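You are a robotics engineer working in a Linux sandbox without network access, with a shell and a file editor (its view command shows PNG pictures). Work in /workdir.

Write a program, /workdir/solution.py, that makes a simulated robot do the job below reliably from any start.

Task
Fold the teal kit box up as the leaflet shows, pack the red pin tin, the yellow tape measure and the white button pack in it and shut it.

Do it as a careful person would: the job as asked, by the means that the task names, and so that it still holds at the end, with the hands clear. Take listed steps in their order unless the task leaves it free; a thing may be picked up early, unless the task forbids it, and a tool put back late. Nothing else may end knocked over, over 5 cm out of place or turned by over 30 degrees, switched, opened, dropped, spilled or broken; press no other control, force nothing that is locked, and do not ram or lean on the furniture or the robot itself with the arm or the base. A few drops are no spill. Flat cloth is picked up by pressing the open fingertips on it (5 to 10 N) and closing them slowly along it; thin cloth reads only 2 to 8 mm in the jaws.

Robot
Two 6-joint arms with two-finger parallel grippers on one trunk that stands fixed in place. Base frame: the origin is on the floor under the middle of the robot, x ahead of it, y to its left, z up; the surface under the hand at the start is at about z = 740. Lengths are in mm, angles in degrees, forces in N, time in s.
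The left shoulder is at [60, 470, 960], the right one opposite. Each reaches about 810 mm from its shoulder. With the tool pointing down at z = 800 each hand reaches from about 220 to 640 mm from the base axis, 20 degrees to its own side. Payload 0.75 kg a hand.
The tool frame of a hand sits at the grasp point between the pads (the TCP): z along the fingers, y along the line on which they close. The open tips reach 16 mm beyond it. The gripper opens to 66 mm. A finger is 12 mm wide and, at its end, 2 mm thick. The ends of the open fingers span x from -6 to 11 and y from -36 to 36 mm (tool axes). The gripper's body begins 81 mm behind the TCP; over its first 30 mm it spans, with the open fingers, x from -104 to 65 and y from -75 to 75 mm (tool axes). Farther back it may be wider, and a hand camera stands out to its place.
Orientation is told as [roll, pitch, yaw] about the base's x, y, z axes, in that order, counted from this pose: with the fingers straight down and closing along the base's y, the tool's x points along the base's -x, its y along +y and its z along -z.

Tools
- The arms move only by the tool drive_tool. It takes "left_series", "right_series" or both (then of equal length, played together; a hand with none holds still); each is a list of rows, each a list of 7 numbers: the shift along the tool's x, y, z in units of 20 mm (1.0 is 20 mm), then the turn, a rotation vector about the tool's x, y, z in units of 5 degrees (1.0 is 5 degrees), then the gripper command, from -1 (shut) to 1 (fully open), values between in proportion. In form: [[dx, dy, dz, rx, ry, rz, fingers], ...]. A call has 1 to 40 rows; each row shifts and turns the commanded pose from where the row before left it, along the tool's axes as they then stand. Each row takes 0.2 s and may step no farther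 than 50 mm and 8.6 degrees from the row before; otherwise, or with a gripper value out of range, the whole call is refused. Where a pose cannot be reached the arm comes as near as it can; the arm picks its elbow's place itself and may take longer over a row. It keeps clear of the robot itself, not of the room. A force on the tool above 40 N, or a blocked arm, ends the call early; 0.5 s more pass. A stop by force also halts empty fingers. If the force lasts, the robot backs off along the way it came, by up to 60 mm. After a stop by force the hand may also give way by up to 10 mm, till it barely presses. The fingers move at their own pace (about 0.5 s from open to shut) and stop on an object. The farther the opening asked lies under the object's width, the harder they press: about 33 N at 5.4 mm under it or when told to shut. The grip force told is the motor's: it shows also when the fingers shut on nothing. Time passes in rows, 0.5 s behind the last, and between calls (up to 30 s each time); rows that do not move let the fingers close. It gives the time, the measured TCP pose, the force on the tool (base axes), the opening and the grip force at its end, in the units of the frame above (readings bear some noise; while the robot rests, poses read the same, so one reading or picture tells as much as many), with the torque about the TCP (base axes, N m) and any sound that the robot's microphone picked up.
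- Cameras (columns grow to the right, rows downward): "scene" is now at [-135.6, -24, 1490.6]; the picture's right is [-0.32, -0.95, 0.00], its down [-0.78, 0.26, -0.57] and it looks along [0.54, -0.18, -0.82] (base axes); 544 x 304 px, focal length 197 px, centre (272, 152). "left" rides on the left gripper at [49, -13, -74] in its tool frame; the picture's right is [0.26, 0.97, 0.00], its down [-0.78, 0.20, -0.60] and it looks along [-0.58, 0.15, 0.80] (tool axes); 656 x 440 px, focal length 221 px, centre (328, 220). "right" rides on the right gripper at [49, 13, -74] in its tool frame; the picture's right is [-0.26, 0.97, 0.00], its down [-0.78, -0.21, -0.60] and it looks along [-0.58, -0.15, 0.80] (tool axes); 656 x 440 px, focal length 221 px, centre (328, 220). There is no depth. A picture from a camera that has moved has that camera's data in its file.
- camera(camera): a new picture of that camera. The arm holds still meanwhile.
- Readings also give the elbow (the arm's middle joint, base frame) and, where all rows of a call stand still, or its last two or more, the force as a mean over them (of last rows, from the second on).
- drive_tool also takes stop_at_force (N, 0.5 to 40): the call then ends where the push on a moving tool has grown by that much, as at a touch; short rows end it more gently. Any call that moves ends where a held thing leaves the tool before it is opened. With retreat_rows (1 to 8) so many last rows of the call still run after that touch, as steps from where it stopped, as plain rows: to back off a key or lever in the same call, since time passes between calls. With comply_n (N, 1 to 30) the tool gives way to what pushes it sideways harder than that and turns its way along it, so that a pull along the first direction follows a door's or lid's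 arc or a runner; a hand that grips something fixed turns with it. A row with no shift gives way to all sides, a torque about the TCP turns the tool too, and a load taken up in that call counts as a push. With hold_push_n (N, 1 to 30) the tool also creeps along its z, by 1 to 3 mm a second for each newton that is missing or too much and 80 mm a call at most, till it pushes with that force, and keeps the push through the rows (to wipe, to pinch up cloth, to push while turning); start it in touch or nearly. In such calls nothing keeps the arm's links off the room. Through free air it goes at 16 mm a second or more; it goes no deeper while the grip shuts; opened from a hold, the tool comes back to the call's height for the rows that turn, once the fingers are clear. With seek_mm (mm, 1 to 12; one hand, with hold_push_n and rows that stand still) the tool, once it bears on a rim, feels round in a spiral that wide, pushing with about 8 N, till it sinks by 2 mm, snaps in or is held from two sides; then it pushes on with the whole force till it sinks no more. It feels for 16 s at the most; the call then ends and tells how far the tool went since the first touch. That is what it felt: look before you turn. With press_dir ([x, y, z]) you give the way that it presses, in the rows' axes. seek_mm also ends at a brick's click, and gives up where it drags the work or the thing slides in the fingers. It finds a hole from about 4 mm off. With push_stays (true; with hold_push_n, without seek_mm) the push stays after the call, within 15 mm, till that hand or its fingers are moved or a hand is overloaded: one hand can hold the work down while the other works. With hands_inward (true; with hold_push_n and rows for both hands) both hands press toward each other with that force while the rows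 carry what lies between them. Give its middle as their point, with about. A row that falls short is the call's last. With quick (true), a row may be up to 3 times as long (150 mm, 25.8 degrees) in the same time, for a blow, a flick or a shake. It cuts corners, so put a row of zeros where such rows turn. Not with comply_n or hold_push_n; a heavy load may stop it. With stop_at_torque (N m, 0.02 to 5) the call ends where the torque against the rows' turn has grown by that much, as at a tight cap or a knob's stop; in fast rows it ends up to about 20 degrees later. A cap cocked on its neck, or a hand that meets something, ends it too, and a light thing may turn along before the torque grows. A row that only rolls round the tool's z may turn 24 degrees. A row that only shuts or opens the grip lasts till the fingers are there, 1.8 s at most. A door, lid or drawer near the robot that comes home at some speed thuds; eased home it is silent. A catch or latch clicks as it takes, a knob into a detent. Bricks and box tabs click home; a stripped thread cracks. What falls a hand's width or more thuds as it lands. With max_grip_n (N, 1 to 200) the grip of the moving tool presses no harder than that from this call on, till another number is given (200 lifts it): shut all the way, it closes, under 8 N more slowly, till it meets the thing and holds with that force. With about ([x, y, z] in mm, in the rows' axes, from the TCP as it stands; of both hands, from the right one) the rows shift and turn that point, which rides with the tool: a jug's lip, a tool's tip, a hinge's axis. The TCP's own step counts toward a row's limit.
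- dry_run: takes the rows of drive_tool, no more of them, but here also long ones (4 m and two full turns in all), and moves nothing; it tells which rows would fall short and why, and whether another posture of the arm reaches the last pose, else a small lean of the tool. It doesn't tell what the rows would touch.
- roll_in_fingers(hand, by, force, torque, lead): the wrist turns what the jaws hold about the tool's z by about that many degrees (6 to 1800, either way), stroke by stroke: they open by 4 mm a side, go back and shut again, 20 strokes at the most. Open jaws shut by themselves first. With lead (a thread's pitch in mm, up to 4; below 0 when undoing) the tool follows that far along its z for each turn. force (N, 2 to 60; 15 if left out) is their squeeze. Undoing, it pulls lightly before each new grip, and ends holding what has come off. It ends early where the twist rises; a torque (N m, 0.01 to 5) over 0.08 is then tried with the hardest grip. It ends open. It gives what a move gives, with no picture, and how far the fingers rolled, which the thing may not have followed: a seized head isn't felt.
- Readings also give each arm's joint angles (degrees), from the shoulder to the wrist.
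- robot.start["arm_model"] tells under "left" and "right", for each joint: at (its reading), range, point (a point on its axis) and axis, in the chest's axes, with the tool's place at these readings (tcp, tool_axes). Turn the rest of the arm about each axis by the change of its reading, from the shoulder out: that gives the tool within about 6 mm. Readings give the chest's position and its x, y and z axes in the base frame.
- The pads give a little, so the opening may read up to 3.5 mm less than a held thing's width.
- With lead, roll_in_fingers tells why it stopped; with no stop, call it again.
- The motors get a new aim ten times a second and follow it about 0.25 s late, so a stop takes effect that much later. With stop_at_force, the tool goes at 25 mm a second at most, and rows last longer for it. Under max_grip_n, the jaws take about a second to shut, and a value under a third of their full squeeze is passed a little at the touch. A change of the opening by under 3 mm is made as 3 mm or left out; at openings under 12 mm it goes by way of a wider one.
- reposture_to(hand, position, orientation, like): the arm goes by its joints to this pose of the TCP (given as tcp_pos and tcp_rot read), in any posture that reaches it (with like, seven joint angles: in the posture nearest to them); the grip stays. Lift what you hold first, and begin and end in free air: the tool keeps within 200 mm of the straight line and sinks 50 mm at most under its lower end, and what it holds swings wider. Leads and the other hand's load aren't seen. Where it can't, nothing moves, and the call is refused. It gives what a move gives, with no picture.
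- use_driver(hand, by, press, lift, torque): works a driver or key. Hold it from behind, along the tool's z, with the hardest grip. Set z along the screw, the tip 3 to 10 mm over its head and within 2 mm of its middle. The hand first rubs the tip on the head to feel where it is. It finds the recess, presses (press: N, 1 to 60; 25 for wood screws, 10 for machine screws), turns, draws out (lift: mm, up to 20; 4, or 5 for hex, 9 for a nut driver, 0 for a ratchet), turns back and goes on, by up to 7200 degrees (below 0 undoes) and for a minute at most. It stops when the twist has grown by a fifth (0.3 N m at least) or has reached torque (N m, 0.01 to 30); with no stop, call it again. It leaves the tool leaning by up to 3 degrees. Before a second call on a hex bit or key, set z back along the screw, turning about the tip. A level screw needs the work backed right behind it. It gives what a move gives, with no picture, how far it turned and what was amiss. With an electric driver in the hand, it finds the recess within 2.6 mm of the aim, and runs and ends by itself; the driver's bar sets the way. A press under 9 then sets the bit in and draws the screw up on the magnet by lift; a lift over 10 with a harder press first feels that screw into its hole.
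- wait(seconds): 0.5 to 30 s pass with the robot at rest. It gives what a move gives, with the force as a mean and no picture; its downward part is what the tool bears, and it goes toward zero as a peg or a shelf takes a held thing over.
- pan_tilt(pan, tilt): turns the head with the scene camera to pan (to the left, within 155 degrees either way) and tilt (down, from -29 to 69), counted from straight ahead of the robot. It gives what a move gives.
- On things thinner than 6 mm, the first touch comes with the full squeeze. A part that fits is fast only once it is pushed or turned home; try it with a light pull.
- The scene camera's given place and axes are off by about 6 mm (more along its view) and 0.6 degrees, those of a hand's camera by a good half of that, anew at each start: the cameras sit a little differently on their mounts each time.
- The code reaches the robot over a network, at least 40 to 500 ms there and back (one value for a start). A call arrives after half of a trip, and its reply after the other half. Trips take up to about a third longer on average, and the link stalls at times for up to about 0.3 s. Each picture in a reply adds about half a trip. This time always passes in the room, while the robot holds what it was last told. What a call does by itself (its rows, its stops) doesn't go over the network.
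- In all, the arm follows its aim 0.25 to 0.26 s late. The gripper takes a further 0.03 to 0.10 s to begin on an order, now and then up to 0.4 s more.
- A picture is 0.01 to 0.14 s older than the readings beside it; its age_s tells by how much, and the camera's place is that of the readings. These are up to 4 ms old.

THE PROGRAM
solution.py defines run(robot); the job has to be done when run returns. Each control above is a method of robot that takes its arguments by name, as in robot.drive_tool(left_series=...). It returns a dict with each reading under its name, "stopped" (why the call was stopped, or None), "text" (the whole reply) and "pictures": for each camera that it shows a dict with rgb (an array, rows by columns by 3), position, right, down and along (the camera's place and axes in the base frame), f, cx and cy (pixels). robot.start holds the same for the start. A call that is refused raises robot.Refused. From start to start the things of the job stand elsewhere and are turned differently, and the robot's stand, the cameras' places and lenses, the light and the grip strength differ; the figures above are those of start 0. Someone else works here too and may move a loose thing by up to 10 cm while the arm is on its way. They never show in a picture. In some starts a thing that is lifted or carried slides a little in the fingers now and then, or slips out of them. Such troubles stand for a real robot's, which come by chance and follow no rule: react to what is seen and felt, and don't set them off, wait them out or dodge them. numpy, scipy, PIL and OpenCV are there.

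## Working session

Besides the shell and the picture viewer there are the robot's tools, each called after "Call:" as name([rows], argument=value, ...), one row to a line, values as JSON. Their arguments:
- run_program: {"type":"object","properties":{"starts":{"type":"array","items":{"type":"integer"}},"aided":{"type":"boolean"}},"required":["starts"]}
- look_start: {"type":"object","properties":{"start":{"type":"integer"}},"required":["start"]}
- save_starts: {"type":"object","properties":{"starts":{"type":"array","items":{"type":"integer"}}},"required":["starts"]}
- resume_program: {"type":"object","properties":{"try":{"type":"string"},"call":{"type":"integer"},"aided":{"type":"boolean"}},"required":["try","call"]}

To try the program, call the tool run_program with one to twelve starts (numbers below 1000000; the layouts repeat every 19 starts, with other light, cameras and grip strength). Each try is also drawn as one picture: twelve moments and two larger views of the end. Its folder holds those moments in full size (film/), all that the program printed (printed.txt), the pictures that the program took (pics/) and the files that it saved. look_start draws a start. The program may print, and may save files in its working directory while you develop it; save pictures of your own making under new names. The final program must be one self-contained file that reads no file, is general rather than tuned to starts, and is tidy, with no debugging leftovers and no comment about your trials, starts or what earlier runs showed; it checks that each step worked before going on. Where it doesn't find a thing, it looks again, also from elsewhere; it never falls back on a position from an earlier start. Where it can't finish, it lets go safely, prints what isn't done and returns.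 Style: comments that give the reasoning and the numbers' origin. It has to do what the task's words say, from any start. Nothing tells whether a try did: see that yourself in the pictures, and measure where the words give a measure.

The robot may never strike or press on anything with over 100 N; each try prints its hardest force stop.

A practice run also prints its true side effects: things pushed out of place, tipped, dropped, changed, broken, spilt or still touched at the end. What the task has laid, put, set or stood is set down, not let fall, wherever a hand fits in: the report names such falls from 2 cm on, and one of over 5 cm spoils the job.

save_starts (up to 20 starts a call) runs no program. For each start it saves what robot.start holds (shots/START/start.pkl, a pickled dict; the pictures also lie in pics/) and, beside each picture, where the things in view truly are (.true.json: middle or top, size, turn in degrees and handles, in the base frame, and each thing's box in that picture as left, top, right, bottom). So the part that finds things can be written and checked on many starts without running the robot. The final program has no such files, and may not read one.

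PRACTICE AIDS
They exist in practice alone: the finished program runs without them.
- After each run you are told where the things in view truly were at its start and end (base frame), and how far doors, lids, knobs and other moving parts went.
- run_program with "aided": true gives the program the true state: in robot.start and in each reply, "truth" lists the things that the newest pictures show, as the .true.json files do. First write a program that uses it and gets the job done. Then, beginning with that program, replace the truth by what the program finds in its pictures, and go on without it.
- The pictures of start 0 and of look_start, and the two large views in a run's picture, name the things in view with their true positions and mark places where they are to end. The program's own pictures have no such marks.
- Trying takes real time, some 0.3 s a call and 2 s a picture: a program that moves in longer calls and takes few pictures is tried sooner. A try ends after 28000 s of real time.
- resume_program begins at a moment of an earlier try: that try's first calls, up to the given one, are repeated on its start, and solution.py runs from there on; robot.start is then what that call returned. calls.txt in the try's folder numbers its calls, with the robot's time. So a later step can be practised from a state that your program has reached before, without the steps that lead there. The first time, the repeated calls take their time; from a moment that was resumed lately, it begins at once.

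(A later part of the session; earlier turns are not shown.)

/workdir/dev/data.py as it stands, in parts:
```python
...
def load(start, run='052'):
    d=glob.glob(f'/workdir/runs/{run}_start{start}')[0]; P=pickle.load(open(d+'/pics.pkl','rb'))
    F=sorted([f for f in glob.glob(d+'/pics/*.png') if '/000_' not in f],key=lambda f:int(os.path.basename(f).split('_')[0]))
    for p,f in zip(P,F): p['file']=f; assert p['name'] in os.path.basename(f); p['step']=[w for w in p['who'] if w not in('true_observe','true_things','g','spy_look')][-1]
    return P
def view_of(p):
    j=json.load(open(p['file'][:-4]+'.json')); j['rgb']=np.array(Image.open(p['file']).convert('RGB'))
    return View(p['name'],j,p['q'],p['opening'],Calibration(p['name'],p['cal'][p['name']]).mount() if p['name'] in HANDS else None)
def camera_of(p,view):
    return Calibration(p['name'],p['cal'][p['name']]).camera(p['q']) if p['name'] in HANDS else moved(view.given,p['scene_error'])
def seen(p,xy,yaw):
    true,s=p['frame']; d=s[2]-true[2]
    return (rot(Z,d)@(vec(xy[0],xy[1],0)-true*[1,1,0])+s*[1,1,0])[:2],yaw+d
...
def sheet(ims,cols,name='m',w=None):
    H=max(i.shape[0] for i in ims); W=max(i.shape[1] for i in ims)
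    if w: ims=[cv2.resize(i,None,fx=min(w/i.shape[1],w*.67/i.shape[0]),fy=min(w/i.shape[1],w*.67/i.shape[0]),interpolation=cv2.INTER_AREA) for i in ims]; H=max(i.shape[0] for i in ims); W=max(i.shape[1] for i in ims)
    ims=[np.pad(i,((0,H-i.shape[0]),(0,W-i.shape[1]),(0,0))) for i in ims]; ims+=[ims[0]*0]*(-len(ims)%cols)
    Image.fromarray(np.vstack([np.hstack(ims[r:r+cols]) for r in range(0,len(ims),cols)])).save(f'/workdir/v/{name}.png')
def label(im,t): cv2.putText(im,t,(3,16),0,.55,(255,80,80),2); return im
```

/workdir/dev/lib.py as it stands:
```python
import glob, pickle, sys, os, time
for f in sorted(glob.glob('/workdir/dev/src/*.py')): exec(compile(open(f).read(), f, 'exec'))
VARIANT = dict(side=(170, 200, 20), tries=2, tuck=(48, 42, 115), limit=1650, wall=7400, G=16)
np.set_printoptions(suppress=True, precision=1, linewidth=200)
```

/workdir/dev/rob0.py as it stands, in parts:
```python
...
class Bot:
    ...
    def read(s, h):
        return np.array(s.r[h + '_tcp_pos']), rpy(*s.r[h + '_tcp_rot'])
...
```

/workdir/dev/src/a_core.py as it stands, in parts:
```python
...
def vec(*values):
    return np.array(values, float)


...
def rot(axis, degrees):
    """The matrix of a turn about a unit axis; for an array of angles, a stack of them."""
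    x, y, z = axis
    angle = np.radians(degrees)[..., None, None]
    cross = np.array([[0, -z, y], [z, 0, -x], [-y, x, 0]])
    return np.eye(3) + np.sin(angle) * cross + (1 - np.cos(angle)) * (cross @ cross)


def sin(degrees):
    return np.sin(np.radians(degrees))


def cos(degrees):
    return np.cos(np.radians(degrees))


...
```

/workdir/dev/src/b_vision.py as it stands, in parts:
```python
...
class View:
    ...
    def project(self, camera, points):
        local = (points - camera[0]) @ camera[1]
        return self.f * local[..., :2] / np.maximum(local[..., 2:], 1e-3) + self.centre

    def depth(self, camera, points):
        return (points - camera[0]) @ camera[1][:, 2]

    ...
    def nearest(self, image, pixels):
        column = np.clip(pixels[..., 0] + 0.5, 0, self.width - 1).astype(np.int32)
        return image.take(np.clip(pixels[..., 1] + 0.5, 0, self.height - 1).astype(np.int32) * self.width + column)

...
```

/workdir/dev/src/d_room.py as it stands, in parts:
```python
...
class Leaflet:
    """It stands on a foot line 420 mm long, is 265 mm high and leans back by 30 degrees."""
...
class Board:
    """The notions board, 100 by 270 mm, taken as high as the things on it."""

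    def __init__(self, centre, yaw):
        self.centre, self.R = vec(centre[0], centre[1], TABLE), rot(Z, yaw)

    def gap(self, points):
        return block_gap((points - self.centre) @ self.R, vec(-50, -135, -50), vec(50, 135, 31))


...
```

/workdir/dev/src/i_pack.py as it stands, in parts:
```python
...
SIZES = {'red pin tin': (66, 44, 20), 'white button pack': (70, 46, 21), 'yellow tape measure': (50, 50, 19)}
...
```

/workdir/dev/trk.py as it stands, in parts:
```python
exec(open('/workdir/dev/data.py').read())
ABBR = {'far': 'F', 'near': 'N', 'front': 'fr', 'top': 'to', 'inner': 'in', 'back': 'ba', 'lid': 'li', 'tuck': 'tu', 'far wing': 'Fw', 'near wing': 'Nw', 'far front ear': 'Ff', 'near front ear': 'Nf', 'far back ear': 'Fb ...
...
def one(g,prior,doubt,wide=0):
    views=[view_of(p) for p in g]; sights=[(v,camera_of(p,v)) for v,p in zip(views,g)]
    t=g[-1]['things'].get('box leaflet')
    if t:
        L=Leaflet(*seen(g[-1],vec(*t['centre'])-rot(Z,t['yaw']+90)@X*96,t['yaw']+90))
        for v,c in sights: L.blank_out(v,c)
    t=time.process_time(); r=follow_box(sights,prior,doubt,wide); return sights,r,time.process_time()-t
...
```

View /workdir/v/m.png

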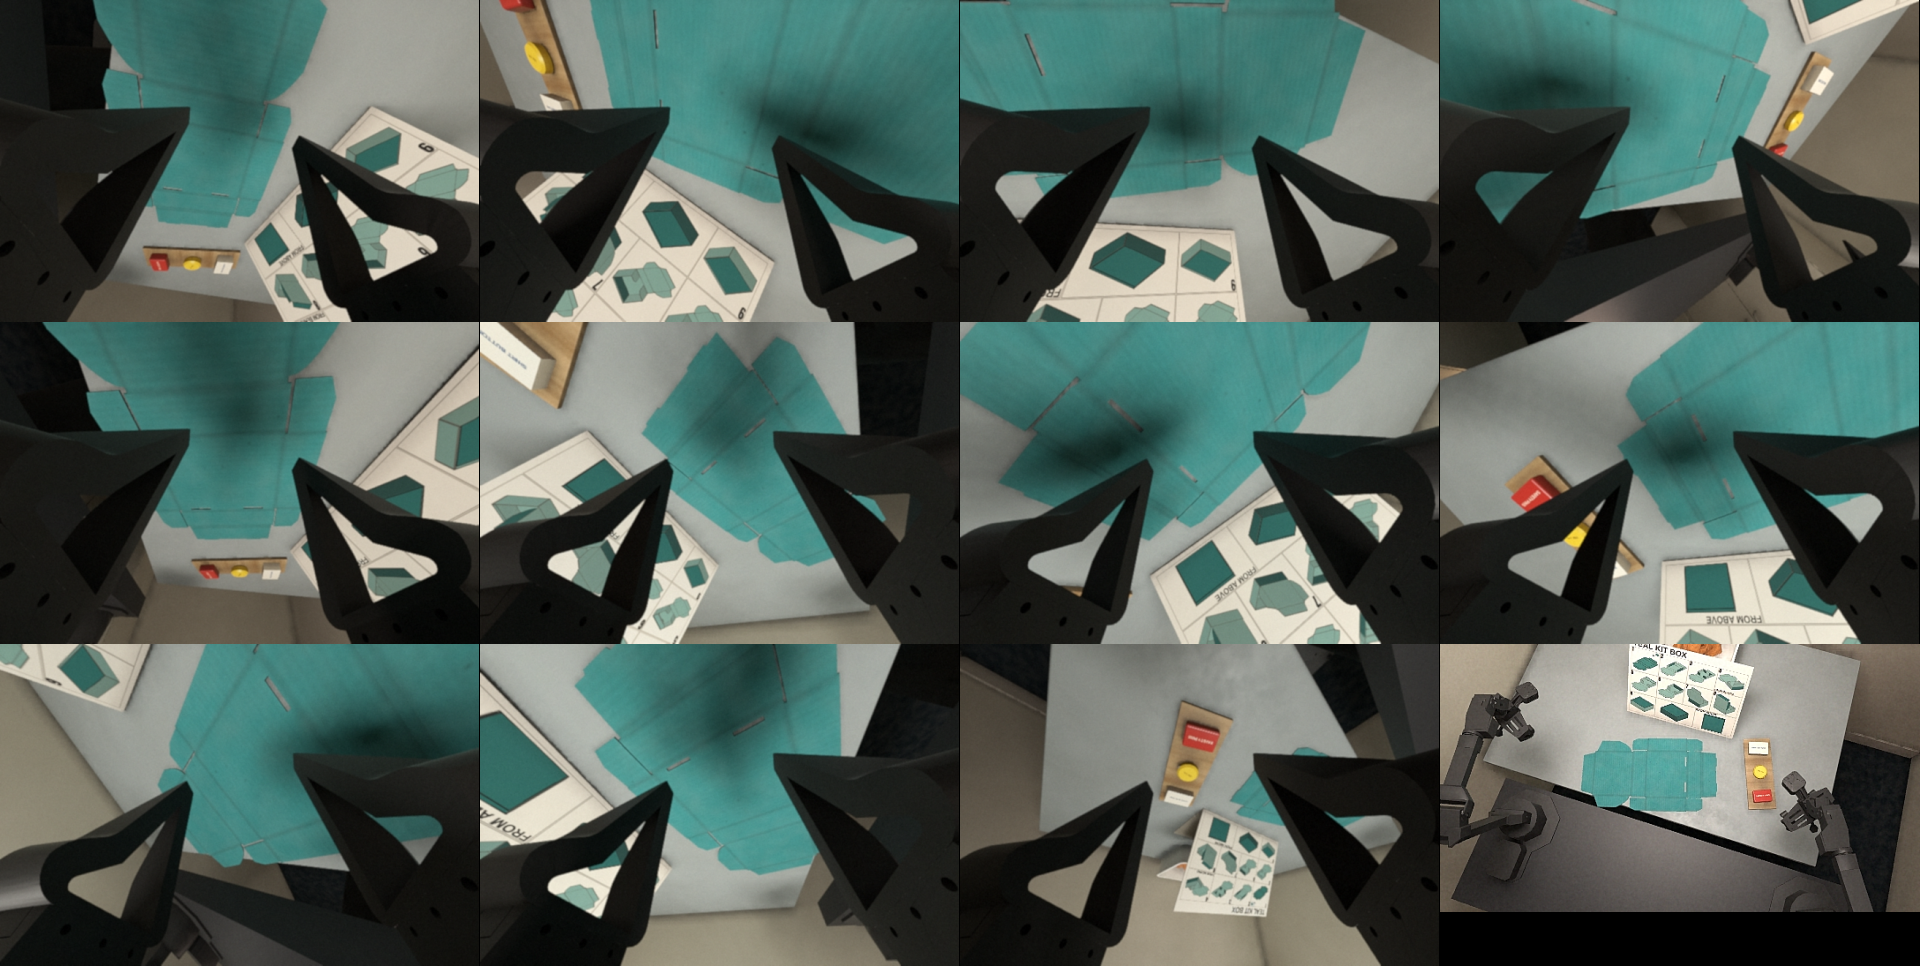

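```bash
cd /workdir/dev; cat >> data.py <<'E'
def survey_of(s):
    """the survey's pictures with the calibration that was found, and the last truth of the things"""
    P=load(s,'051' if s<31 else '052'); ref=P[-1]; n=next((i for i,p in enumerate(P) if p['name']=='scene'),None)
    T={}
    for p in P[::-1]: T.update(p['things'])
    for p in P[:n+1]: p.update(cal=ref['cal'],scene_error=ref['scene_error'],frame=ref['frame'])
    return P[:n+1],T,P
E
cat > x1.py <<'E'
exec(open('/workdir/dev/data.py').read())
ims=[]
for s in (19,20,21,22,23,24,25,26,27,28,29,30,31,32,33,34,35,36,37,39,40,42,47,48):
    try: P,T,A=survey_of(s)
    except Exception as e: print(s,repr(e)); continue
    print(s,len(P),len(A),P[0]['frame'] is not None,{k:(np.round(t['centre']).tolist(),t['yaw']) for k,t in T.items() if k in('box leaflet','notions board')}, [k for k in T if 'teal' not in k and k not in SIZES and k not in('box leaflet','notions board')])
E
python3 x1.py
```

```text
19 12 14 True {'notions board': ([388.0, -224.0, 744.0], -179.0), 'box leaflet': ([583.0, 126.0, 873.0], -91.0)} []
20 12 14 True {'notions board': ([465.0, -196.0, 744.0], -65.0), 'box leaflet': ([563.0, 160.0, 873.0], -91.0)} []
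21 12 14 True {'notions board': ([537.0, -230.0, 744.0], -106.0)} []
22 12 14 True {'notions board': ([481.0, -206.0, 744.0], -80.0), 'box leaflet': ([618.0, 110.0, 873.0], -93.0)} []
23 12 14 True {'notions board': ([458.0, -253.0, 744.0], 85.0), 'box leaflet': ([565.0, 112.0, 873.0], -87.0)} []
24 12 14 True {'notions board': ([544.0, -169.0, 744.0], 78.0)} []
25 12 14 True {'box leaflet': ([580.0, 110.0, 873.0], -94.0), 'notions board': ([397.0, -252.0, 744.0], 72.0)} []
26 12 14 True {'notions board': ([406.0, -228.0, 744.0], -125.0), 'box leaflet': ([567.0, 159.0, 873.0], -87.0)} []
27 12 14 True {'box leaflet': ([620.0, 153.0, 873.0], -91.0), 'notions board': ([357.0, -219.0, 744.0], 148.0)} []
28 12 14 True {'notions board': ([368.0, -312.0, 744.0], -90.0), 'box leaflet': ([585.0, 42.0, 873.0], -84.0)} []
29 12 14 True {'box leaflet': ([577.0, 161.0, 873.0], -89.0), 'notions board': ([402.0, -186.0, 744.0], 120.0)} []
30 12 14 True {'notions board': ([497.0, -230.0, 744.0], -110.0), 'box leaflet': ([732.0, 119.0, 873.0], -89.0)} []
31 12 147 True {'notions board': ([487.0, -237.0, 744.0], -71.0), 'box leaflet': ([677.0, 108.0, 873.0], -88.0)} []
32 12 138 True {'notions board': ([408.0, -142.0, 744.0], 102.0), 'box leaflet': ([630.0, 180.0, 873.0], -90.0)} []
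33 12 196 True {'notions board': ([442.0, -311.0, 744.0], 107.0), 'box leaflet': ([580.0, 80.0, 873.0], -90.0)} []
34 12 127 True {'notions board': ([460.0, -227.0, 744.0], -179.0), 'box leaflet': ([582.0, 168.0, 873.0], -90.0)} []
35 12 145 True {'notions board': ([372.0, -203.0, 744.0], -121.0), 'box leaflet': ([629.0, 148.0, 873.0], -92.0)} []
36 12 170 True {'notions board': ([410.0, -275.0, 744.0], -97.0), 'box leaflet': ([583.0, 114.0, 873.0], -88.0)} []
37 12 183 True {'notions board': ([393.0, -169.0, 744.0], 63.0), 'box leaflet': ([581.0, 205.0, 873.0], -86.0)} []
39 12 76 True {'box leaflet': ([563.0, 160.0, 873.0], -91.0), 'notions board': ([465.0, -196.0, 744.0], -65.0)} []
40 12 145 True {'notions board': ([537.0, -230.0, 744.0], -106.0), 'box leaflet': ([737.0, 95.0, 873.0], -91.0)} []
42 12 69 True {'notions board': ([458.0, -253.0, 744.0], 85.0), 'box leaflet': ([565.0, 112.0, 873.0], -87.0)} []
47 12 165 True {'notions board': ([368.0, -312.0, 744.0], -90.0), 'box leaflet': ([585.0, 42.0, 873.0], -84.0)} []
48 12 132 True {'notions board': ([402.0, -186.0, 744.0], 120.0), 'box leaflet': ([577.0, 161.0, 873.0], -89.0)} []
```

```bash
cd /workdir/dev; cat > x1.py <<'E'
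exec(open('/workdir/dev/data.py').read())
ims=[];MS=[]
a,b=np.meshgrid(np.arange(230,-230,-1.),np.arange(330,-30,-1.))
for s in (31,32,35,40,22,27):
    P,T,A=survey_of(s); t=T['box leaflet']
    L=Leaflet(*seen(P[0],vec(*t['centre'])-rot(Z,t['yaw']+90)@X*96,t['yaw']+90))
    pts=L.foot+np.dstack([b*sin(30),a,b*cos(30)])@L.R.T
    acc=0;n=0
    for p in P:
        v=view_of(p); c=camera_of(p,v); px=v.project(c,pts); ok=(v.depth(c,pts)>20)&(v.nearest(v.kind,px)>DARK); w=ok/v.depth(c,pts)**2*v.f**2
        acc=acc+np.dstack([v.nearest(v.rgb[...,i],px) for i in range(3)])*w[...,None]; n=n+w
    im=np.ascontiguousarray((acc/(n[...,None]+1e-9)).astype(np.uint8))
    for k in range(-200,201,50): cv2.line(im,(230-k,345),(230-k,360),(255,0,0),1)
    for k in range(0,301,50): cv2.line(im,(0,330-k),(12,330-k),(255,0,0),1)
    ims.append(label(im,str(s)))
sheet(ims,3)
E
python3 x1.py
```

```text
(no output)
```

View /workdir/v/m.png

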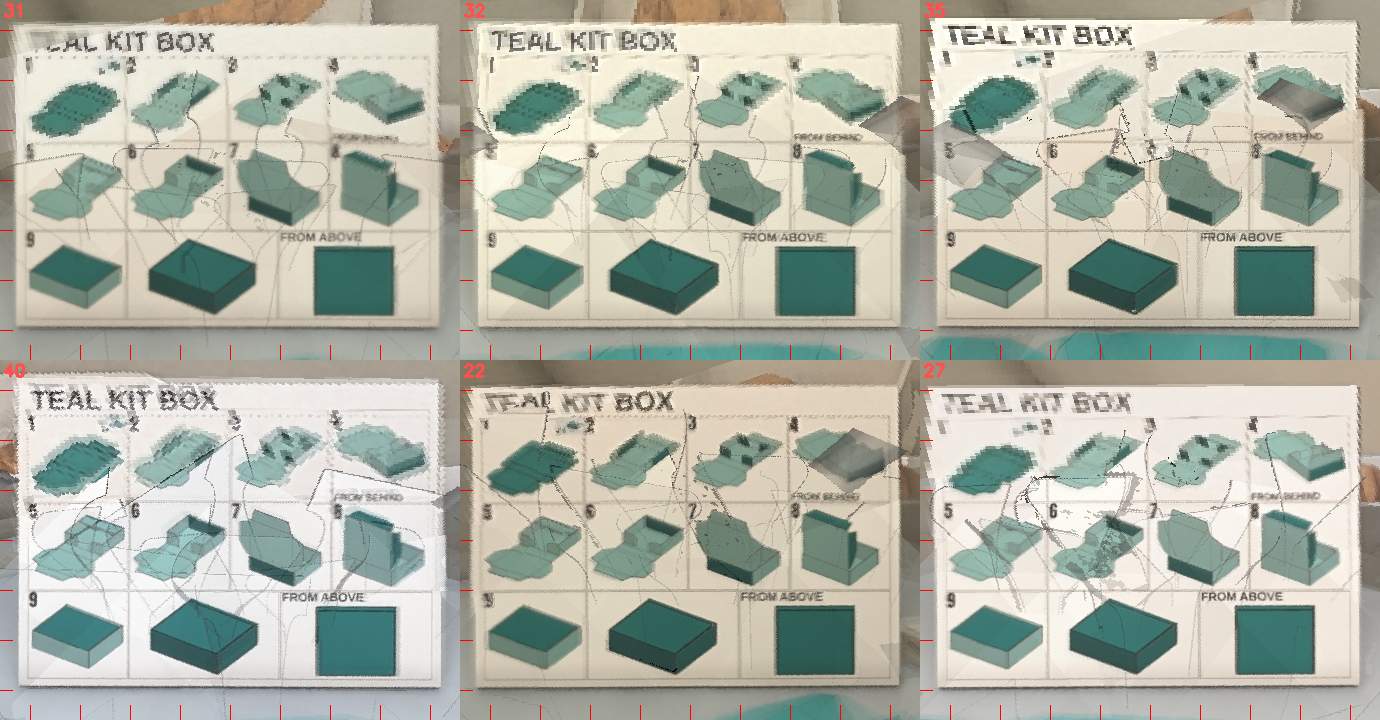

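```bash
cd /workdir/dev; ./sec 052_start31 '>stroke near left' 27 150; ./sec 052_start31 '>roll_front' 34 150; grep -h '!' ../runs/052_*/log.txt | grep 'passed its limit' | wc -l; for d in ../runs/052_*; do echo $(basename $d) $(grep -A1 '!.*passed its limit\|!.*blocked' $d/log.txt | grep -v '!' | awk '{print $2}' | grep -v '^$' | sort | uniq -c | tr '\n' ' ' | sed 's/  */ /g'); done
```

```text
>stroke near left 55 170 200 20
 137 stroke l [-102 56 45] e[-0.9 1.5 -2.1] F[-3 5 1] o66 g0 | 
 138 stroke l [-101 54 49] e[0.6 -1 1.7] F[0 1 -4] o66 g0 | 
 139 stroke l [-100 55 48] e[1.4 -0.1 1.3] F[0 3 1] o66 g0 | 
 140 stroke l [-101 54 47] e[0.7 -0.8 0.1] F[1 -2 2] o66 g0 | 
 141 stroke l [-102 56 9] e[-0.4 0.7 -2.5] F[-1 2 2] o66 g0 | 
 142 stroke l [-102 54 12] e[-0.3 -0.7 0.2] F[2 -4 -4] o66 g0 | 
 143 stroke l [-101 54 4] e[0.4 -1.1 0.6] F[-2 4 21] o66 g0 | z=741
 144 stroke l [-83 57 17] e[-2.8 1.6 0.3] F[-5 2 23] o34 g0 | x=402 N=109.9
 145 stroke l [-75 58 7] e[-5.1 3.4 2.1] F[-12 5 33] o8 g33 | x=401 y=62 Nf=-43 N=151.5 Nb=-43
 ! 146 ['stopped in row 1 (left hand): the force on the tool passed its limit at 47 N (the readings are from after the stop); the commanded pose is no
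 146 stroke l [-78 58 12] e[0 0 0] F[-4 6 5] o20 g0 | x=402 y=61 Nf=-20.4 N=126.8 Nb=-20.4
 147 stroke l [-98 54 81] e[3.6 -1 -0] F[3 -6 -2] o66 g0 | x=412 y=63 z=742 N=78.4
 -> 148 x=412 y=63 yaw=7 Nf=-20.4 N=78.4 Nb=-20.4 F=82.1 Ff=-6.8 Fb=-7
 margin strokes_on 12.0
>stroke near left 55 170 200 20
 149 stroke l [-76 55 63] e[1.3 -0 -1] F[-3 5 2] o61 g0 | 
 150 stroke l [-77 55 64] e[0.7 -0.4 -0.1] F[1 -2 -3] o61 g0 | 
 151 stroke l [-78 56 12] e[-0.6 0.6 0.1] F[-1 -1 3] o61 g0 | 
 152 stroke l [-78 55 3] e[-0.9 -0 0.3] F[-2 2 23] o61 g0 | x=413 y=62 z=741
 153 stroke l [-70 56 22] e[-2 1.5 0.6] F[-6 3 22] o56 g0 | x=412 N=99.6
 ! 154 ['stopped in row 14 (left hand): the force on the tool passed its limit at 41 N (the readings are from after the stop); the commanded pose is n
 154 stroke l [-61 58 13] e[0 0 0] F[2 -3 3] o22 g1 | x=414 N=137.4
 155 stroke l [-78 55 16] e[-0.7 0 0.4] F[4 -7 -2] o61 g0 | x=420 y=61 z=742 N=81.4
 156 stroke l [-78 56 81] e[-0.9 0.5 -0.3] F[4 -6 -3] o64 g0 | 
 -> 157 x=420 y=61 yaw=7 Nf=-21.3 N=81.4 Nb=-21.3 F=82.1 Ff=-6.8 Fb=-7
CHECKPOINT fold_sides call 157 t 343.7 x=420 y=61 yaw=7 Nf=-21.3 N=81.4 Nb=-21.3 F=82.1 Ff=-6.8 Fb=-7
>roll_front 16
 288 roll_front r [1 -157 76] e[1.2 1.9 2.1] F[1 0 2] o66 g0 | 
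 289 roll_front r [1 -157 75] e[1 1.6 0.9] F[0 0 2] o66 g0 | 
 290 roll_front r [0 -112 36] e[-0.3 -0.6 -0.7] F[-7 -4 3] o66 g0 | 
 291 roll_front r [1 -100 28] e[0.9 -0.1 0] F[-7 -5 4] o66 g0 | 
 292 roll_front r [2 -92 44] e[2 1 0.7] F[0 -2 -6] o66 g0 | fr=28
 293 roll_front r [2 -86 52] e[2.3 -3 -3.8] F[0 -3 -6] o66 g1 | fr=39.1
 294 roll_front r [2 -78 62] e[2.1 -4.4 -2.3] F[1 -3 -6] o66 g1 | fr=58.5 Ff=82.9
 295 roll_front r [1 -63 69] e[1.4 -1.6 1.1] F[-5 -8 2] o66 g1 | z=742 Nf=90.7 fr=82.7 F=80.7 Ff=88
 296 roll_front r [-1 -58 59] e[-0.5 3 6.6] F[7 3 -2] o46 g1 | z=741 in=4.3 Nf=104.4 N=79.4 to=58.7 fr=90.9 F=82.5 Ff=99
 297 roll_front r [0 -57 51] e[-0.4 0.9 3.3] F[-8 -10 7] o45 g0 | in=17.7 Nf=109 N=83.3 to=64.9 F=84.5
 298 roll_front r [1 -56 43] e[0.5 0.5 -0.1] F[-6 -9 10] o45 g0 | in=19.3 N=90.7 to=80.8 F=88.8
 299 roll_front r [-4 -59 47] e[-3.6 0.2 -6.3] F[7 3 -6] o49 g2 | in=9.2 Nf=91.6 N=86.3 to=77.1 fr=85.7 F=87.2 Ff=89.2
 300 roll_front r [-3 -55 46] e[-2.7 0.8 -1.1] F[-6 -7 4] o49 g0 | in=10.5 Nf=97.8 N=87.9 to=81 fr=90.6 Ff=95.8
 301 roll_front r [-2 -57 35] e[-2.4 -1.4 -5.5] F[-5 -6 4] o46 g0 | in=17.8 Nf=92.4 N=90.3 to=97.8 F=90.3 Ff=92.3
 302 roll_front r [-3 -56 32] e[-2.5 1.3 -3.8] F[-8 -11 6] o43 g1 | in=27.5 Ff=91.2
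 303 roll_front r [-2 -59 30] e[-2.1 1.3 3.8] F[-1 -2 6] o37 g7 | in=35.5 Nf=91.1
 ! 304 ['stopped in row 2 (right hand): the held thing left the tool; the commanded pose is now the measured one']
 305 roll_front r [-3 -63 11] e[-7.9 -0.4 -11.5] F[10 12 -4] o29 g5 | x=425 z=742 in=59.6 Nf=89.8 Ff=89.8
 306 roll_front r [-3 -64 11] e[-3.1 -0.1 -1.5] F[8 9 -1] o28 g5 | z=741
 307 roll_front r [-5 -71 13] e[2.4 2.5 6.9] F[8 10 -2] o8 g32 | x=422 y=61 z=742 in=107.7 N=88.5 to=72.5 F=88.5
 308 roll_front r [-2 -76 16] e[3 -4.9 3.2] F[7 8 -4] o44 g0 | in=99.9 to=79.2 fr=89.5
 309 roll_front r [-3 -75 82] e[2.2 -4 3.7] F[2 1 -3] o54 g0 | 
 310 lock_front r [1 -178 131] e[1.4 -2.6 5.6] F[8 3 -2] o64 g0 | 
 -> 311 x=422 y=61 yaw=7 in=99.5 Nf=89.6 N=88.7 to=79.5 fr=89.5 Nb=76 F=88.7 Ff=89.6 Fb=75.4
 ! 312 ['heard: click, click']
 312 press_ridge r [-1 -53 66] e[-0.9 1.6 0.6] F[-6 -4 3] o0 g26 | 
 313 press_ridge r [-3 -54 54] e[-3.2 0.2 -1.5] F[-3 -3 12] o0 g25 | z=741 to=80.5
 314 press_ridge r [-3 -55 53] e[-3.2 -0.1 -3] F[2 2 22] o0 g25 | z=742 in=88.9 to=90.3
 315 let_go r [-3 -55 75] e[0.1 0.2 -2.5] F[7 4 -5] o0 g26 | z=741
 316 lock_front r [-2 -174 125] e[-2 0.6 0.3] F[-2 1 -4] o66 g0 | 
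 317 let_go l [14 47 107] e[9.9 -7.7 29.9] F[3 -4 -4] o0 g18 | z=742
 -> 320 x=422 y=61 yaw=7 in=88.3 Nf=89.6 N=89.3 to=90.9 fr=89.4 Nb=76 F=89.3 Ff=89.6 Fb=75.4
CHECKPOINT lock_front call 320 t 643.0 x=422 y=61 yaw=7 in=88.3 Nf=89.6 N=89.3 to=90.9 fr=89.4 Nb=76 F=89.3 Ff=89.6 Fb=75.4
71
052_start31 4 push_shut 2 stroke
052_start32 3 stroke
052_start33 1 crease_front 4 push_shut 1 set_astride 1 slide 1 stroke
052_start34 2 crease_front 10 go 5 let_go 8 push_ear 1 slide
052_start35 1 stroke
052_start36 1 lean_over 1 stroke
052_start37 2 stroke
052_start39 1 stroke
052_start40 1 pack 1 push_shut 1 stroke
052_start42 2 stroke
052_start47 1 slide 1 stroke
052_start48 3 let_go 2 lock_front 2 pack 6 push_ear 2 roll_front
```

```bash
cd /workdir/dev; for s in 32 35 36 37 47; do echo == $s; sed 's/  */ /g; s/\[ /[/g; s/ \]/]/g' ../runs/052_start$s/log.txt | awk '/>roll_front/{f=1} f' | grep -v 'go [lr]\|margin' | awk '/CHECKPOINT|Traceback/{exit} {print}' | sed 's/\.\([] ]\)/\1/g; s/roll_front/rf/' | awk 'NR>=13 && NR<=34' | cut -c1-125; done
```

```text
== 32
== 35
 340 rf r [1 -60 70] e[0.8 1.7 1.7] F[-5 -9 3] o66 g1 | z=741 to=57.4 Nf=99.4 fr=91.2 Ff=98.6 F=83.1
 341 rf r [-1 -62 56] e[-0.9 -0.9 4.2] F[-3 -5 3] o46 g0 | in=3.3 to=64.8 Nf=97.3 N=83.6 fr=89.6 Ff=97.3
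 342 rf r [-1 -58 47] e[-0.5 0.1 -1] F[-2 -8 5] o46 g0 | y=118 in=10.8 to=79 Nf=98.8 N=87.4 fr=90.8 Ff=98.9 F=87.4
 343 rf r [-2 -57 37] e[-2.1 -1.1 -6.3] F[-1 -7 4] o46 g0 | in=12.3 to=96.5 Nf=93.8 N=90.8 Ff=93.2 F=90.3
 344 rf r [-3 -60 49] e[-3.4 -0.8 -4.6] F[5 4 -5] o50 g2 | in=6.8 to=74.7 Nf=89.5 fr=88.1 Ff=90.4 F=87.6
 345 rf r [-1 -55 49] e[-0.7 1 1.9] F[-4 -8 2] o50 g0 | to=81 fr=90.5 Ff=93
 346 rf r [-3 -56 36] e[-2.9 -0 -4] F[-3 -8 5] o46 g0 | in=14.3 to=97.8 Ff=91.8 F=90.3
 347 rf r [-3 -56 32] e[-2.8 0.7 -3.4] F[-7 -14 6] o43 g5 | in=26.4 Ff=90.2
 348 rf r [-2 -58 32] e[-2.3 1.6 6.3] F[5 9 6] o39 g7 | in=30.4
 349 rf r [2 -60 20] e[2.4 2.3 1.9] F[2 1 2] o28 g2 | x=375 y=121 yaw=5 in=54.1
 350 rf r [-6 -60 6] e[-5.8 3.2 -6.9] F[8 12 0] o30 g1 | in=59
 351 rf r [-5 -70 7] e[6.1 -1.5 9] F[6 10 1] o9 g24 | y=122 in=108.4 to=71.8 F=88.4
 352 rf r [-3 -68 16] e[2.6 2 9.4] F[-6 -11 1] o44 g0 | to=69.7
 353 rf r [-6 -70 67] e[-0.5 -0.3 -4.8] F[1 2 -4] o54 g0 | 
 354 lock_front r [-1 -175 128] e[-1 -0.4 3.3] F[5 5 -2] o66 g0 | 
 -> 355 x=375 y=122 yaw=5 in=108.2 to=69.7 Nf=89.6 N=89.9 fr=89.8 Ff=89.6 Nb=78.9 F=88.3 Fb=75.9
 356 press_ridge r [2 -53 63] e[1.9 1.3 -2.4] F[-3 -3 2] o0 g19 | 
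 357 press_ridge r [1 -54 61] e[0.7 0.3 -4] F[7 6 -4] o0 g18 | 
 358 press_ridge r [0 -54 65] e[0.4 0.4 -0.9] F[6 5 -4] o0 g19 | 
 359 press_ridge r [-2 -56 54] e[-2.1 -1.2 -1.5] F[-6 -7 13] o0 g19 | 
 360 press_ridge r [-2 -56 54] e[-2.1 -1.4 -1.6] F[4 2 21] o0 g19 | 
 361 press_ridge r [-2 -56 54] e[-2 -1.7 -1.7] F[6 8 27] o0 g19 | in=107.2
== 36
 403 rf r [1 -56 48] e[1.1 0.4 4.3] F[-5 -12 14] o45 g0 | F=86.8 to=72 in=23.4 N=89.2 Nf=122.4
 404 rf r [-3 -59 46] e[-3 0.4 -7.4] F[5 2 -4] o49 g1 | Ff=92.4 fr=88.2 to=74 in=11.2 N=85.3 Nf=100.4
 405 rf r [-2 -58 44] e[-2.1 -1.3 -2.7] F[-4 -9 4] o49 g0 | F=88.1 Ff=95.9 fr=90.7 to=81.2 in=14.4 N=88.9 Nf=103.4
 406 rf r [-2 -56 37] e[-2.1 -0.3 -3.5] F[-3 -8 8] o46 g0 | F=89.5 Ff=93.3 to=91.3 in=23.1 N=91.6 Nf=97.4
 407 rf r [-6 -56 29] e[-5.6 1 -6] F[-6 -10 4] o43 g1 | Ff=90.8 fr=89.4 to=98 in=32.4 Nf=92.1
 ! 408 ['stopped in row 2 (right hand): the held thing left the tool; the commanded pose is now the measured one']
 409 rf r [-5 -59 26] e[-8.7 -0.8 -7.8] F[7 12 -2] o35 g4 | Ff=89.6 in=42.3
 ! 410 ['stopped in row 3 (right hand): the held thing left the tool; the commanded pose is now the measured one']
 411 rf r [-8 -61 13] e[-11.7 2.5 -4.4] F[4 8 1] o32 g0 | x=362 y=107 in=55.9 Nf=89.9
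 412 rf r [-8 -60 13] e[-8.3 3.5 -0.2] F[-2 -2 8] o28 g4 | y=108 in=59.8
 413 rf r [-15 -66 14] e[-1.1 1.6 4.5] F[7 12 -2] o9 g33 | x=355 y=110 z=742 F=88.4 fr=90.4 to=71.4 in=108.8 N=88.4
 414 rf r [-21 -66 16] e[-6 0.3 2.4] F[4 5 -3] o45 g0 | to=69.9
 415 rf r [-20 -67 79] e[-5.1 -1.4 0.3] F[-1 0 -3] o54 g0 | 
 416 lock_front r [-5 -174 131] e[-5.1 0.9 6.3] F[6 4 -2] o64 g0 | 
 -> 417 x=355 y=110 yaw=8 F=88.4 Fb=77.8 Ff=89.6 fr=89.8 to=69.9 in=108.4 N=88.4 Fw=0.9 Nb=75.4 Nf=89.6
 418 press_ridge r [-7 -51 66] e[-6.7 3.6 0.4] F[-5 -5 3] o0 g26 | 
 419 press_ridge r [-1 -53 66] e[-1.2 1.3 0.2] F[4 5 -2] o0 g26 | 
 420 press_ridge r [-2 -55 55] e[-1.9 -0.7 -0.9] F[-6 -8 15] o0 g26 | y=111 z=741
 421 press_ridge r [-2 -55 55] e[-2.2 -0.8 -0.9] F[-1 -2 24] o0 g26 | 
 422 press_ridge r [-2 -56 55] e[-2.5 -1 -0.7] F[8 6 32] o0 g25 | z=742
 424 lock_front r [-1 -176 125] e[-0.7 -1 -0] F[0 0 -4] o66 g0 | 
 -> 428 x=356 y=109 yaw=8 F=88.3 Fb=78 Ff=89.6 fr=89.8 to=69.8 in=108.2 N=88.3 Fw=0.9 Nb=75.4 Nf=89.6
== 37
== 47
 364 rf r [-3 -59 52] e[-3.2 2.6 0.3] F[-4 -7 7] o46 g0 | fr=91.2 N=80.2 Nf=108.8 to=64.2 in=6 Ff=99.7
 365 rf r [0 -56 51] e[-0.1 2.1 3.4] F[-6 -11 8] o46 g0 | N=83.3 Nf=111.6 to=67.7 in=14.6 F=85.1
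 366 rf r [0 -54 44] e[0.3 1.6 0.2] F[-3 -7 8] o46 g0 | N=91.5 to=84.4 F=89.3
 367 rf r [-1 -62 48] e[-0.5 -2.6 -4.8] F[4 4 -4] o50 g1 | fr=83.4 N=85.6 Nf=92.4 to=78.2 in=6.3 F=86 Ff=88.8
 368 rf r [0 -56 46] e[0.2 0.7 -0.5] F[-3 -8 4] o49 g0 | fr=90.5 N=88 Nf=101.3 to=82.3 in=8.1 F=88 Ff=97.6
 369 rf r [0 -57 40] e[-0.5 -1 -0.4] F[-2 -9 9] o46 g0 | N=91.6 Nf=97.6 to=93.6 in=15.7 F=90.7 Ff=94.6
 370 rf r [-6 -55 28] e[-5.6 1.6 -7.3] F[-4 -10 5] o44 g1 | fr=89.5 Nf=92.1 to=98 in=32.7 Ff=91.2
 ! 371 ['stopped in row 2 (right hand): the held thing left the tool; the commanded pose is now the measured one']
 372 rf r [-5 -59 27] e[-10 4.3 -4.3] F[3 7 0] o36 g3 | in=40
 373 rf r [-4 -63 9] e[-3.9 0.1 -8.4] F[1 1 5] o31 g2 | x=366 y=122 Nf=90.9 in=56.9 Ff=89.8
 ! 374 ['stopped in row 1 (right hand): the held thing left the tool; the commanded pose is now the measured one']
 374 rf r [-4 -64 7] e[0 0 0] F[4 7 -1] o29 g2 | in=59.2
 375 rf r [-7 -71 6] e[-0.3 2.9 3.2] F[6 12 -1] o9 g20 | x=363 y=124 N=88.5 Nf=89.8 to=73.2 in=107 F=88.5
 376 rf r [-1 -76 7] e[6.4 -5 0.7] F[4 9 -3] o44 g0 | x=364 y=128 to=78.3 in=100.7
 377 rf r [-4 -75 69] e[2.9 -3.6 -2.7] F[0 1 -4] o55 g0 | to=79.5 in=99.6
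 378 lock_front r [1 -181 126] e[0.9 -6.3 1.2] F[6 6 -3] o64 g0 | 
 -> 379 x=364 y=128 yaw=6 fr=89.5 N=88.7 Nf=89.6 to=80 in=99.1 Nb=73.6 F=88.7 Ff=89.6 Fb=74.4
 ! 380 ['heard: click, click']
 380 press_ridge r [0 -49 67] e[0.3 5.8 1.3] F[-3 -3 3] o0 g26 | 
 381 press_ridge r [-1 -53 62] e[-1 1.8 -3.1] F[6 6 -4] o0 g26 | 
 382 press_ridge r [1 -54 65] e[0.7 0.1 -0.4] F[6 6 -5] o0 g26 | 
 383 press_ridge r [-3 -55 54] e[-3.4 -0.1 -1.5] F[-3 -7 14] o0 g26 | fr=90.5 Nf=90.8 Ff=90.8
```

```bash
cd /workdir/dev; ./sec 052_start40 '>crease_front' 44 140; for s in 32 34 35 36 37 39 40 42 47 48; do echo $s $(cat ../runs/052_start$s/printed.txt | cut -c1-90 | head -3); done
```

```text
>crease_front
 256 get_under_front r [1 -182 15] e[1.2 1.1 0.2] F[-2 -3 4] o36 g0 | 
 257 get_under_front l [94 0 26] e[0.1 0.2 -2.8] F[-4 3 2] o28 g0 | 
 258 get_under_front l [93 1 25] e[-0.9 1.2 -3.9] F[10 -8 -1] o2 g28 | x=420 F=89.1
 259 get_under_front l [95 1 67] e[1.1 1.2 -4.5] F[4 -3 -3] o2 g12 | x=424 y=71 z=766 tilt=11 F=78.9
 260 get_under_front r [1 -156 16] e[0.9 1 1.2] F[-3 -4 3] o36 g0 | z=767 tilt=12
 261 get_under_front l [93 2 75] e[-0.6 1.6 -4.3] F[1 0 -4] o28 g0 | x=422 z=744 tilt=2 fr=2.5 ba=1.4 F=86.1
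 262 go l [3 55 20] e[2.7 -2.1 3.5] F[-6 1 3] o0 g5 | x=423 y=72
 263 go l [4 55 18] e[3.6 -1.5 1.9] F[1 0 2] o0 g4 | 
 264 go l [0 56 16] e[0.3 -1 -0.2] F[0 -1 2] o0 g5 | 
 265 press l [0 57 6] e[0.3 0.6 -0.2] F[1 0 24] o0 g5 | z=741 tilt=0 fr=5.5 ba=0 to=2.4 in=1.9
 266 crease_front r [1 -144 59] e[0.7 0.1 -0.2] F[-1 -1 -5] o36 g1 | z=742 fr=23.7 to=7.5 in=6.4
 267 crease_front r [0 -113 91] e[0.4 -0.6 -2] F[-4 -6 0] o36 g1 | z=741 fr=50.7
 268 crease_front r [-1 -155 15] e[-1.3 2.2 2.3] F[1 1 3] o36 g0 | fr=18.7 to=0.9 in=1.1
 269 let_go l [-1 58 49] e[-1.2 0.8 -1.6] F[6 -2 -4] o0 g4 | z=742
 270 crease_front l [-1 -106 27] e[-1 -0.3 -1.3] F[-6 5 3] o0 g4 | fr=17.5
 271 crease_front l [1 -107 7] e[1.2 -2 0.5] F[1 -2 26] o0 g4 | x=424 y=71 tilt=1 fr=0.6 ba=-1 to=6.8 in=6
 272 crease_front r [0 -148 37] e[0.2 1 -0.2] F[0 -2 -8] o36 g1 | to=25.6 in=13.1
 273 crease_front r [0 -130 52] e[0.1 -0.9 -0.6] F[-3 -9 1] o36 g2 | to=55
 274 crease_front r [-33 -187 21] e[2 1 2.4] F[1 1 3] o0 g20 | to=25.5 in=1.4
 275 crease_front r [-31 -141 38] e[4.7 2 6.2] F[0 -4 0] o0 g20 | to=61.6 in=10.3
 276 crease_front r [-34 -132 35] e[1.7 -0.7 -0.3] F[-3 -9 2] o0 g20 | to=73.6
 277 crease_front r [-39 -121 32] e[-2.7 -0.3 -2.7] F[-3 -8 4] o0 g20 | y=72 to=94.3
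 278 crease_front r [-37 -111 29] e[-0.8 -1 -1.1] F[-2 -8 4] o0 g20 | to=113.2
 279 crease_front r [-34 -171 29] e[-1.1 2.4 1.2] F[3 4 -5] o0 g19 | to=57 in=1.4
 280 lock_front r [-1 -175 124] e[-1 0 -0.9] F[0 0 -4] o66 g0 | 
 281 let_go l [0 -105 70] e[-1.2 2.3 -6.2] F[2 -2 -4] o0 g4 | y=71 tilt=0 fr=8.3 ba=-0
 -> 284 x=424 y=71 yaw=-8 N=74.6 Nf=87.7 Nb=77.7 fr=8.3 to=56.9 in=1.4 F=85.6 Ff=83.8 Fb=76.5
 margin roll_step -2.4
>best_placing
<best_placing [408 80 -10] cpu 0.8
 285 go l [0 196 73] e[-0.9 0.3 -1] F[7 -3 -3] o0 g4 | 
 286 go r [-42 -15 71] e[1.5 0.5 -2.6] F[-6 -13 0] o0 g22 | 
 -> 289 x=424 y=71 yaw=-8 N=74.6 Nf=87.7 Nb=77.7 fr=8.3 to=56.9 in=1.4 F=85.6 Ff=83.8 Fb=76.5
 290 slide l [3 194 15] e[2.2 -1.1 0.8] F[1 -1 1] o0 g5 | 
 291 slide l [1 194 13] e[-0.2 -1.4 -0.5] F[1 0 1] o0 g5 | 
 292 slide r [-44 -18 5] e[-0.2 -2.2 -8.4] F[-3 -3 2] o0 g22 | 
 293 slide r [-44 -18 6] e[-0.8 -2.1 -7.7] F[3 10 -3] o0 g22 | 
 294 slide r [-44 -14 13] e[-0.3 1.2 -0.4] F[5 14 -3] o0 g22 | 
 295 slide l [2 194 4] e[1.1 -1.4 -0.2] F[-5 0 12] o0 g4 r [-43 -15 3] e[0.1 0.6 -1.1] F[2 5 11] o0 g21 | y=70 z=741
 296 slide l [-10 201 4] e[-1.9 0.6 0.1] F[5 -4 7] o0 g4 r [-66 -8 3] e[-6.8 2 -0.7] F[4 3 6] o0 g22 | x=408 y=79 yaw=-10
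 297 slide l [-10 201 4] e[-3.8 1.4 -0.2] F[-7 1 18] o0 g4 r [-68 -7 2] e[-15.7 4.1 -1.2] F[-2 -10 11] o0 g21 | x=407
 298 slide l [-10 201 3] e[-5.6 2.3 -0.3] F[-10 2 19] o0 g4 r [-68 -7 2] e[-24.4 6.3 -1.3] F[-4 -11 14] o0 g22 | 
 299 slide l [-10 201 3] e[-7.3 3.1 -0.6] F[-12 4 20] o0 g4 r [-68 -7 2] e[-33.5 8.7 -1.4] F[-8 -17 16] o0 g22 | 
32 failed in lock_front Failed('there is no room on the table for the next step') 638 failed in pack_all Failed('the right hand cannot bring the yellow tape measure into the b failed in shut Failed('there is no room on the table for the next step') 1348
34 failed in fold_sides Failed('the right arm does not reach [330. 171. 829.]') 302 failed in fold_ears Failed('the near back ear does not stay folded') 520 failed in lock_front Failed('the front wall does not lock') 764
35 failed in lock_front Failed('the front wall does not lock') 981 failed in pack_all RuntimeError('time cap') 1650 x=394 y=65 yaw=-5 in=55.2 to=58.7 Nf=89.8 N=84.1 fr=51.4 Ff=87.3 Nb=79.1 ba=37.8 F=84.8 Nw
36 failed in lock_front Failed('the front wall does not lock') 1009 failed in stand_back RuntimeError('time cap') 1647 x=313 y=20 yaw=-12 F=82.1 Fb=78.3 Ff=81.5 ba=17.9 fr=42.8 to=54.3 in=59.4 N=81.7 Fw=90.7 l
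37 failed in fold_ears Failed('there is no room on the table for the next step') 504 failed in lock_front Failed('the front wall does not lock') 766 failed in shut Failed('the lid does not stay shut') 1519
39 failed in fold_ears Failed('there is no room on the table for the next step') 407 failed in lock_front Failed('there is no room on the table for the next step') 432 failed in fold_flaps Failed('the far wing flap does not come off the table') 746
40 failed in lock_front Failed('the right arm does not reach [391. 24. 796.]') 716 failed in pack_all Failed('the right hand cannot bring the white button pack into the box failed in shut Failed('the lid does not stay shut') 1619
42 failed in fold_sides Failed('the right hand was stopped on its way') 371 failed in fold_ears Failed('the right hand was stopped on its way') 385 failed in lock_front Failed('the right hand was stopped on its way') 398
47 failed in stand_back Failed('there is no room on the table for the next step') 1531 failed in pack_all RuntimeError('time cap') 1649 x=358 y=87 yaw=-10 fr=89.6 N=88.5 Nf=89.8 to=76 in=103 ba=2.4 Nb=74.2 F=88.5 Ff=89.8 Fb=75
48 failed in fold_sides Failed('there is no room on the table for the next step') 323 failed in fold_ears Failed('the near back ear does not stay folded') 561 failed in lock_front Failed('there is no room on the table for the next step') 790
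```

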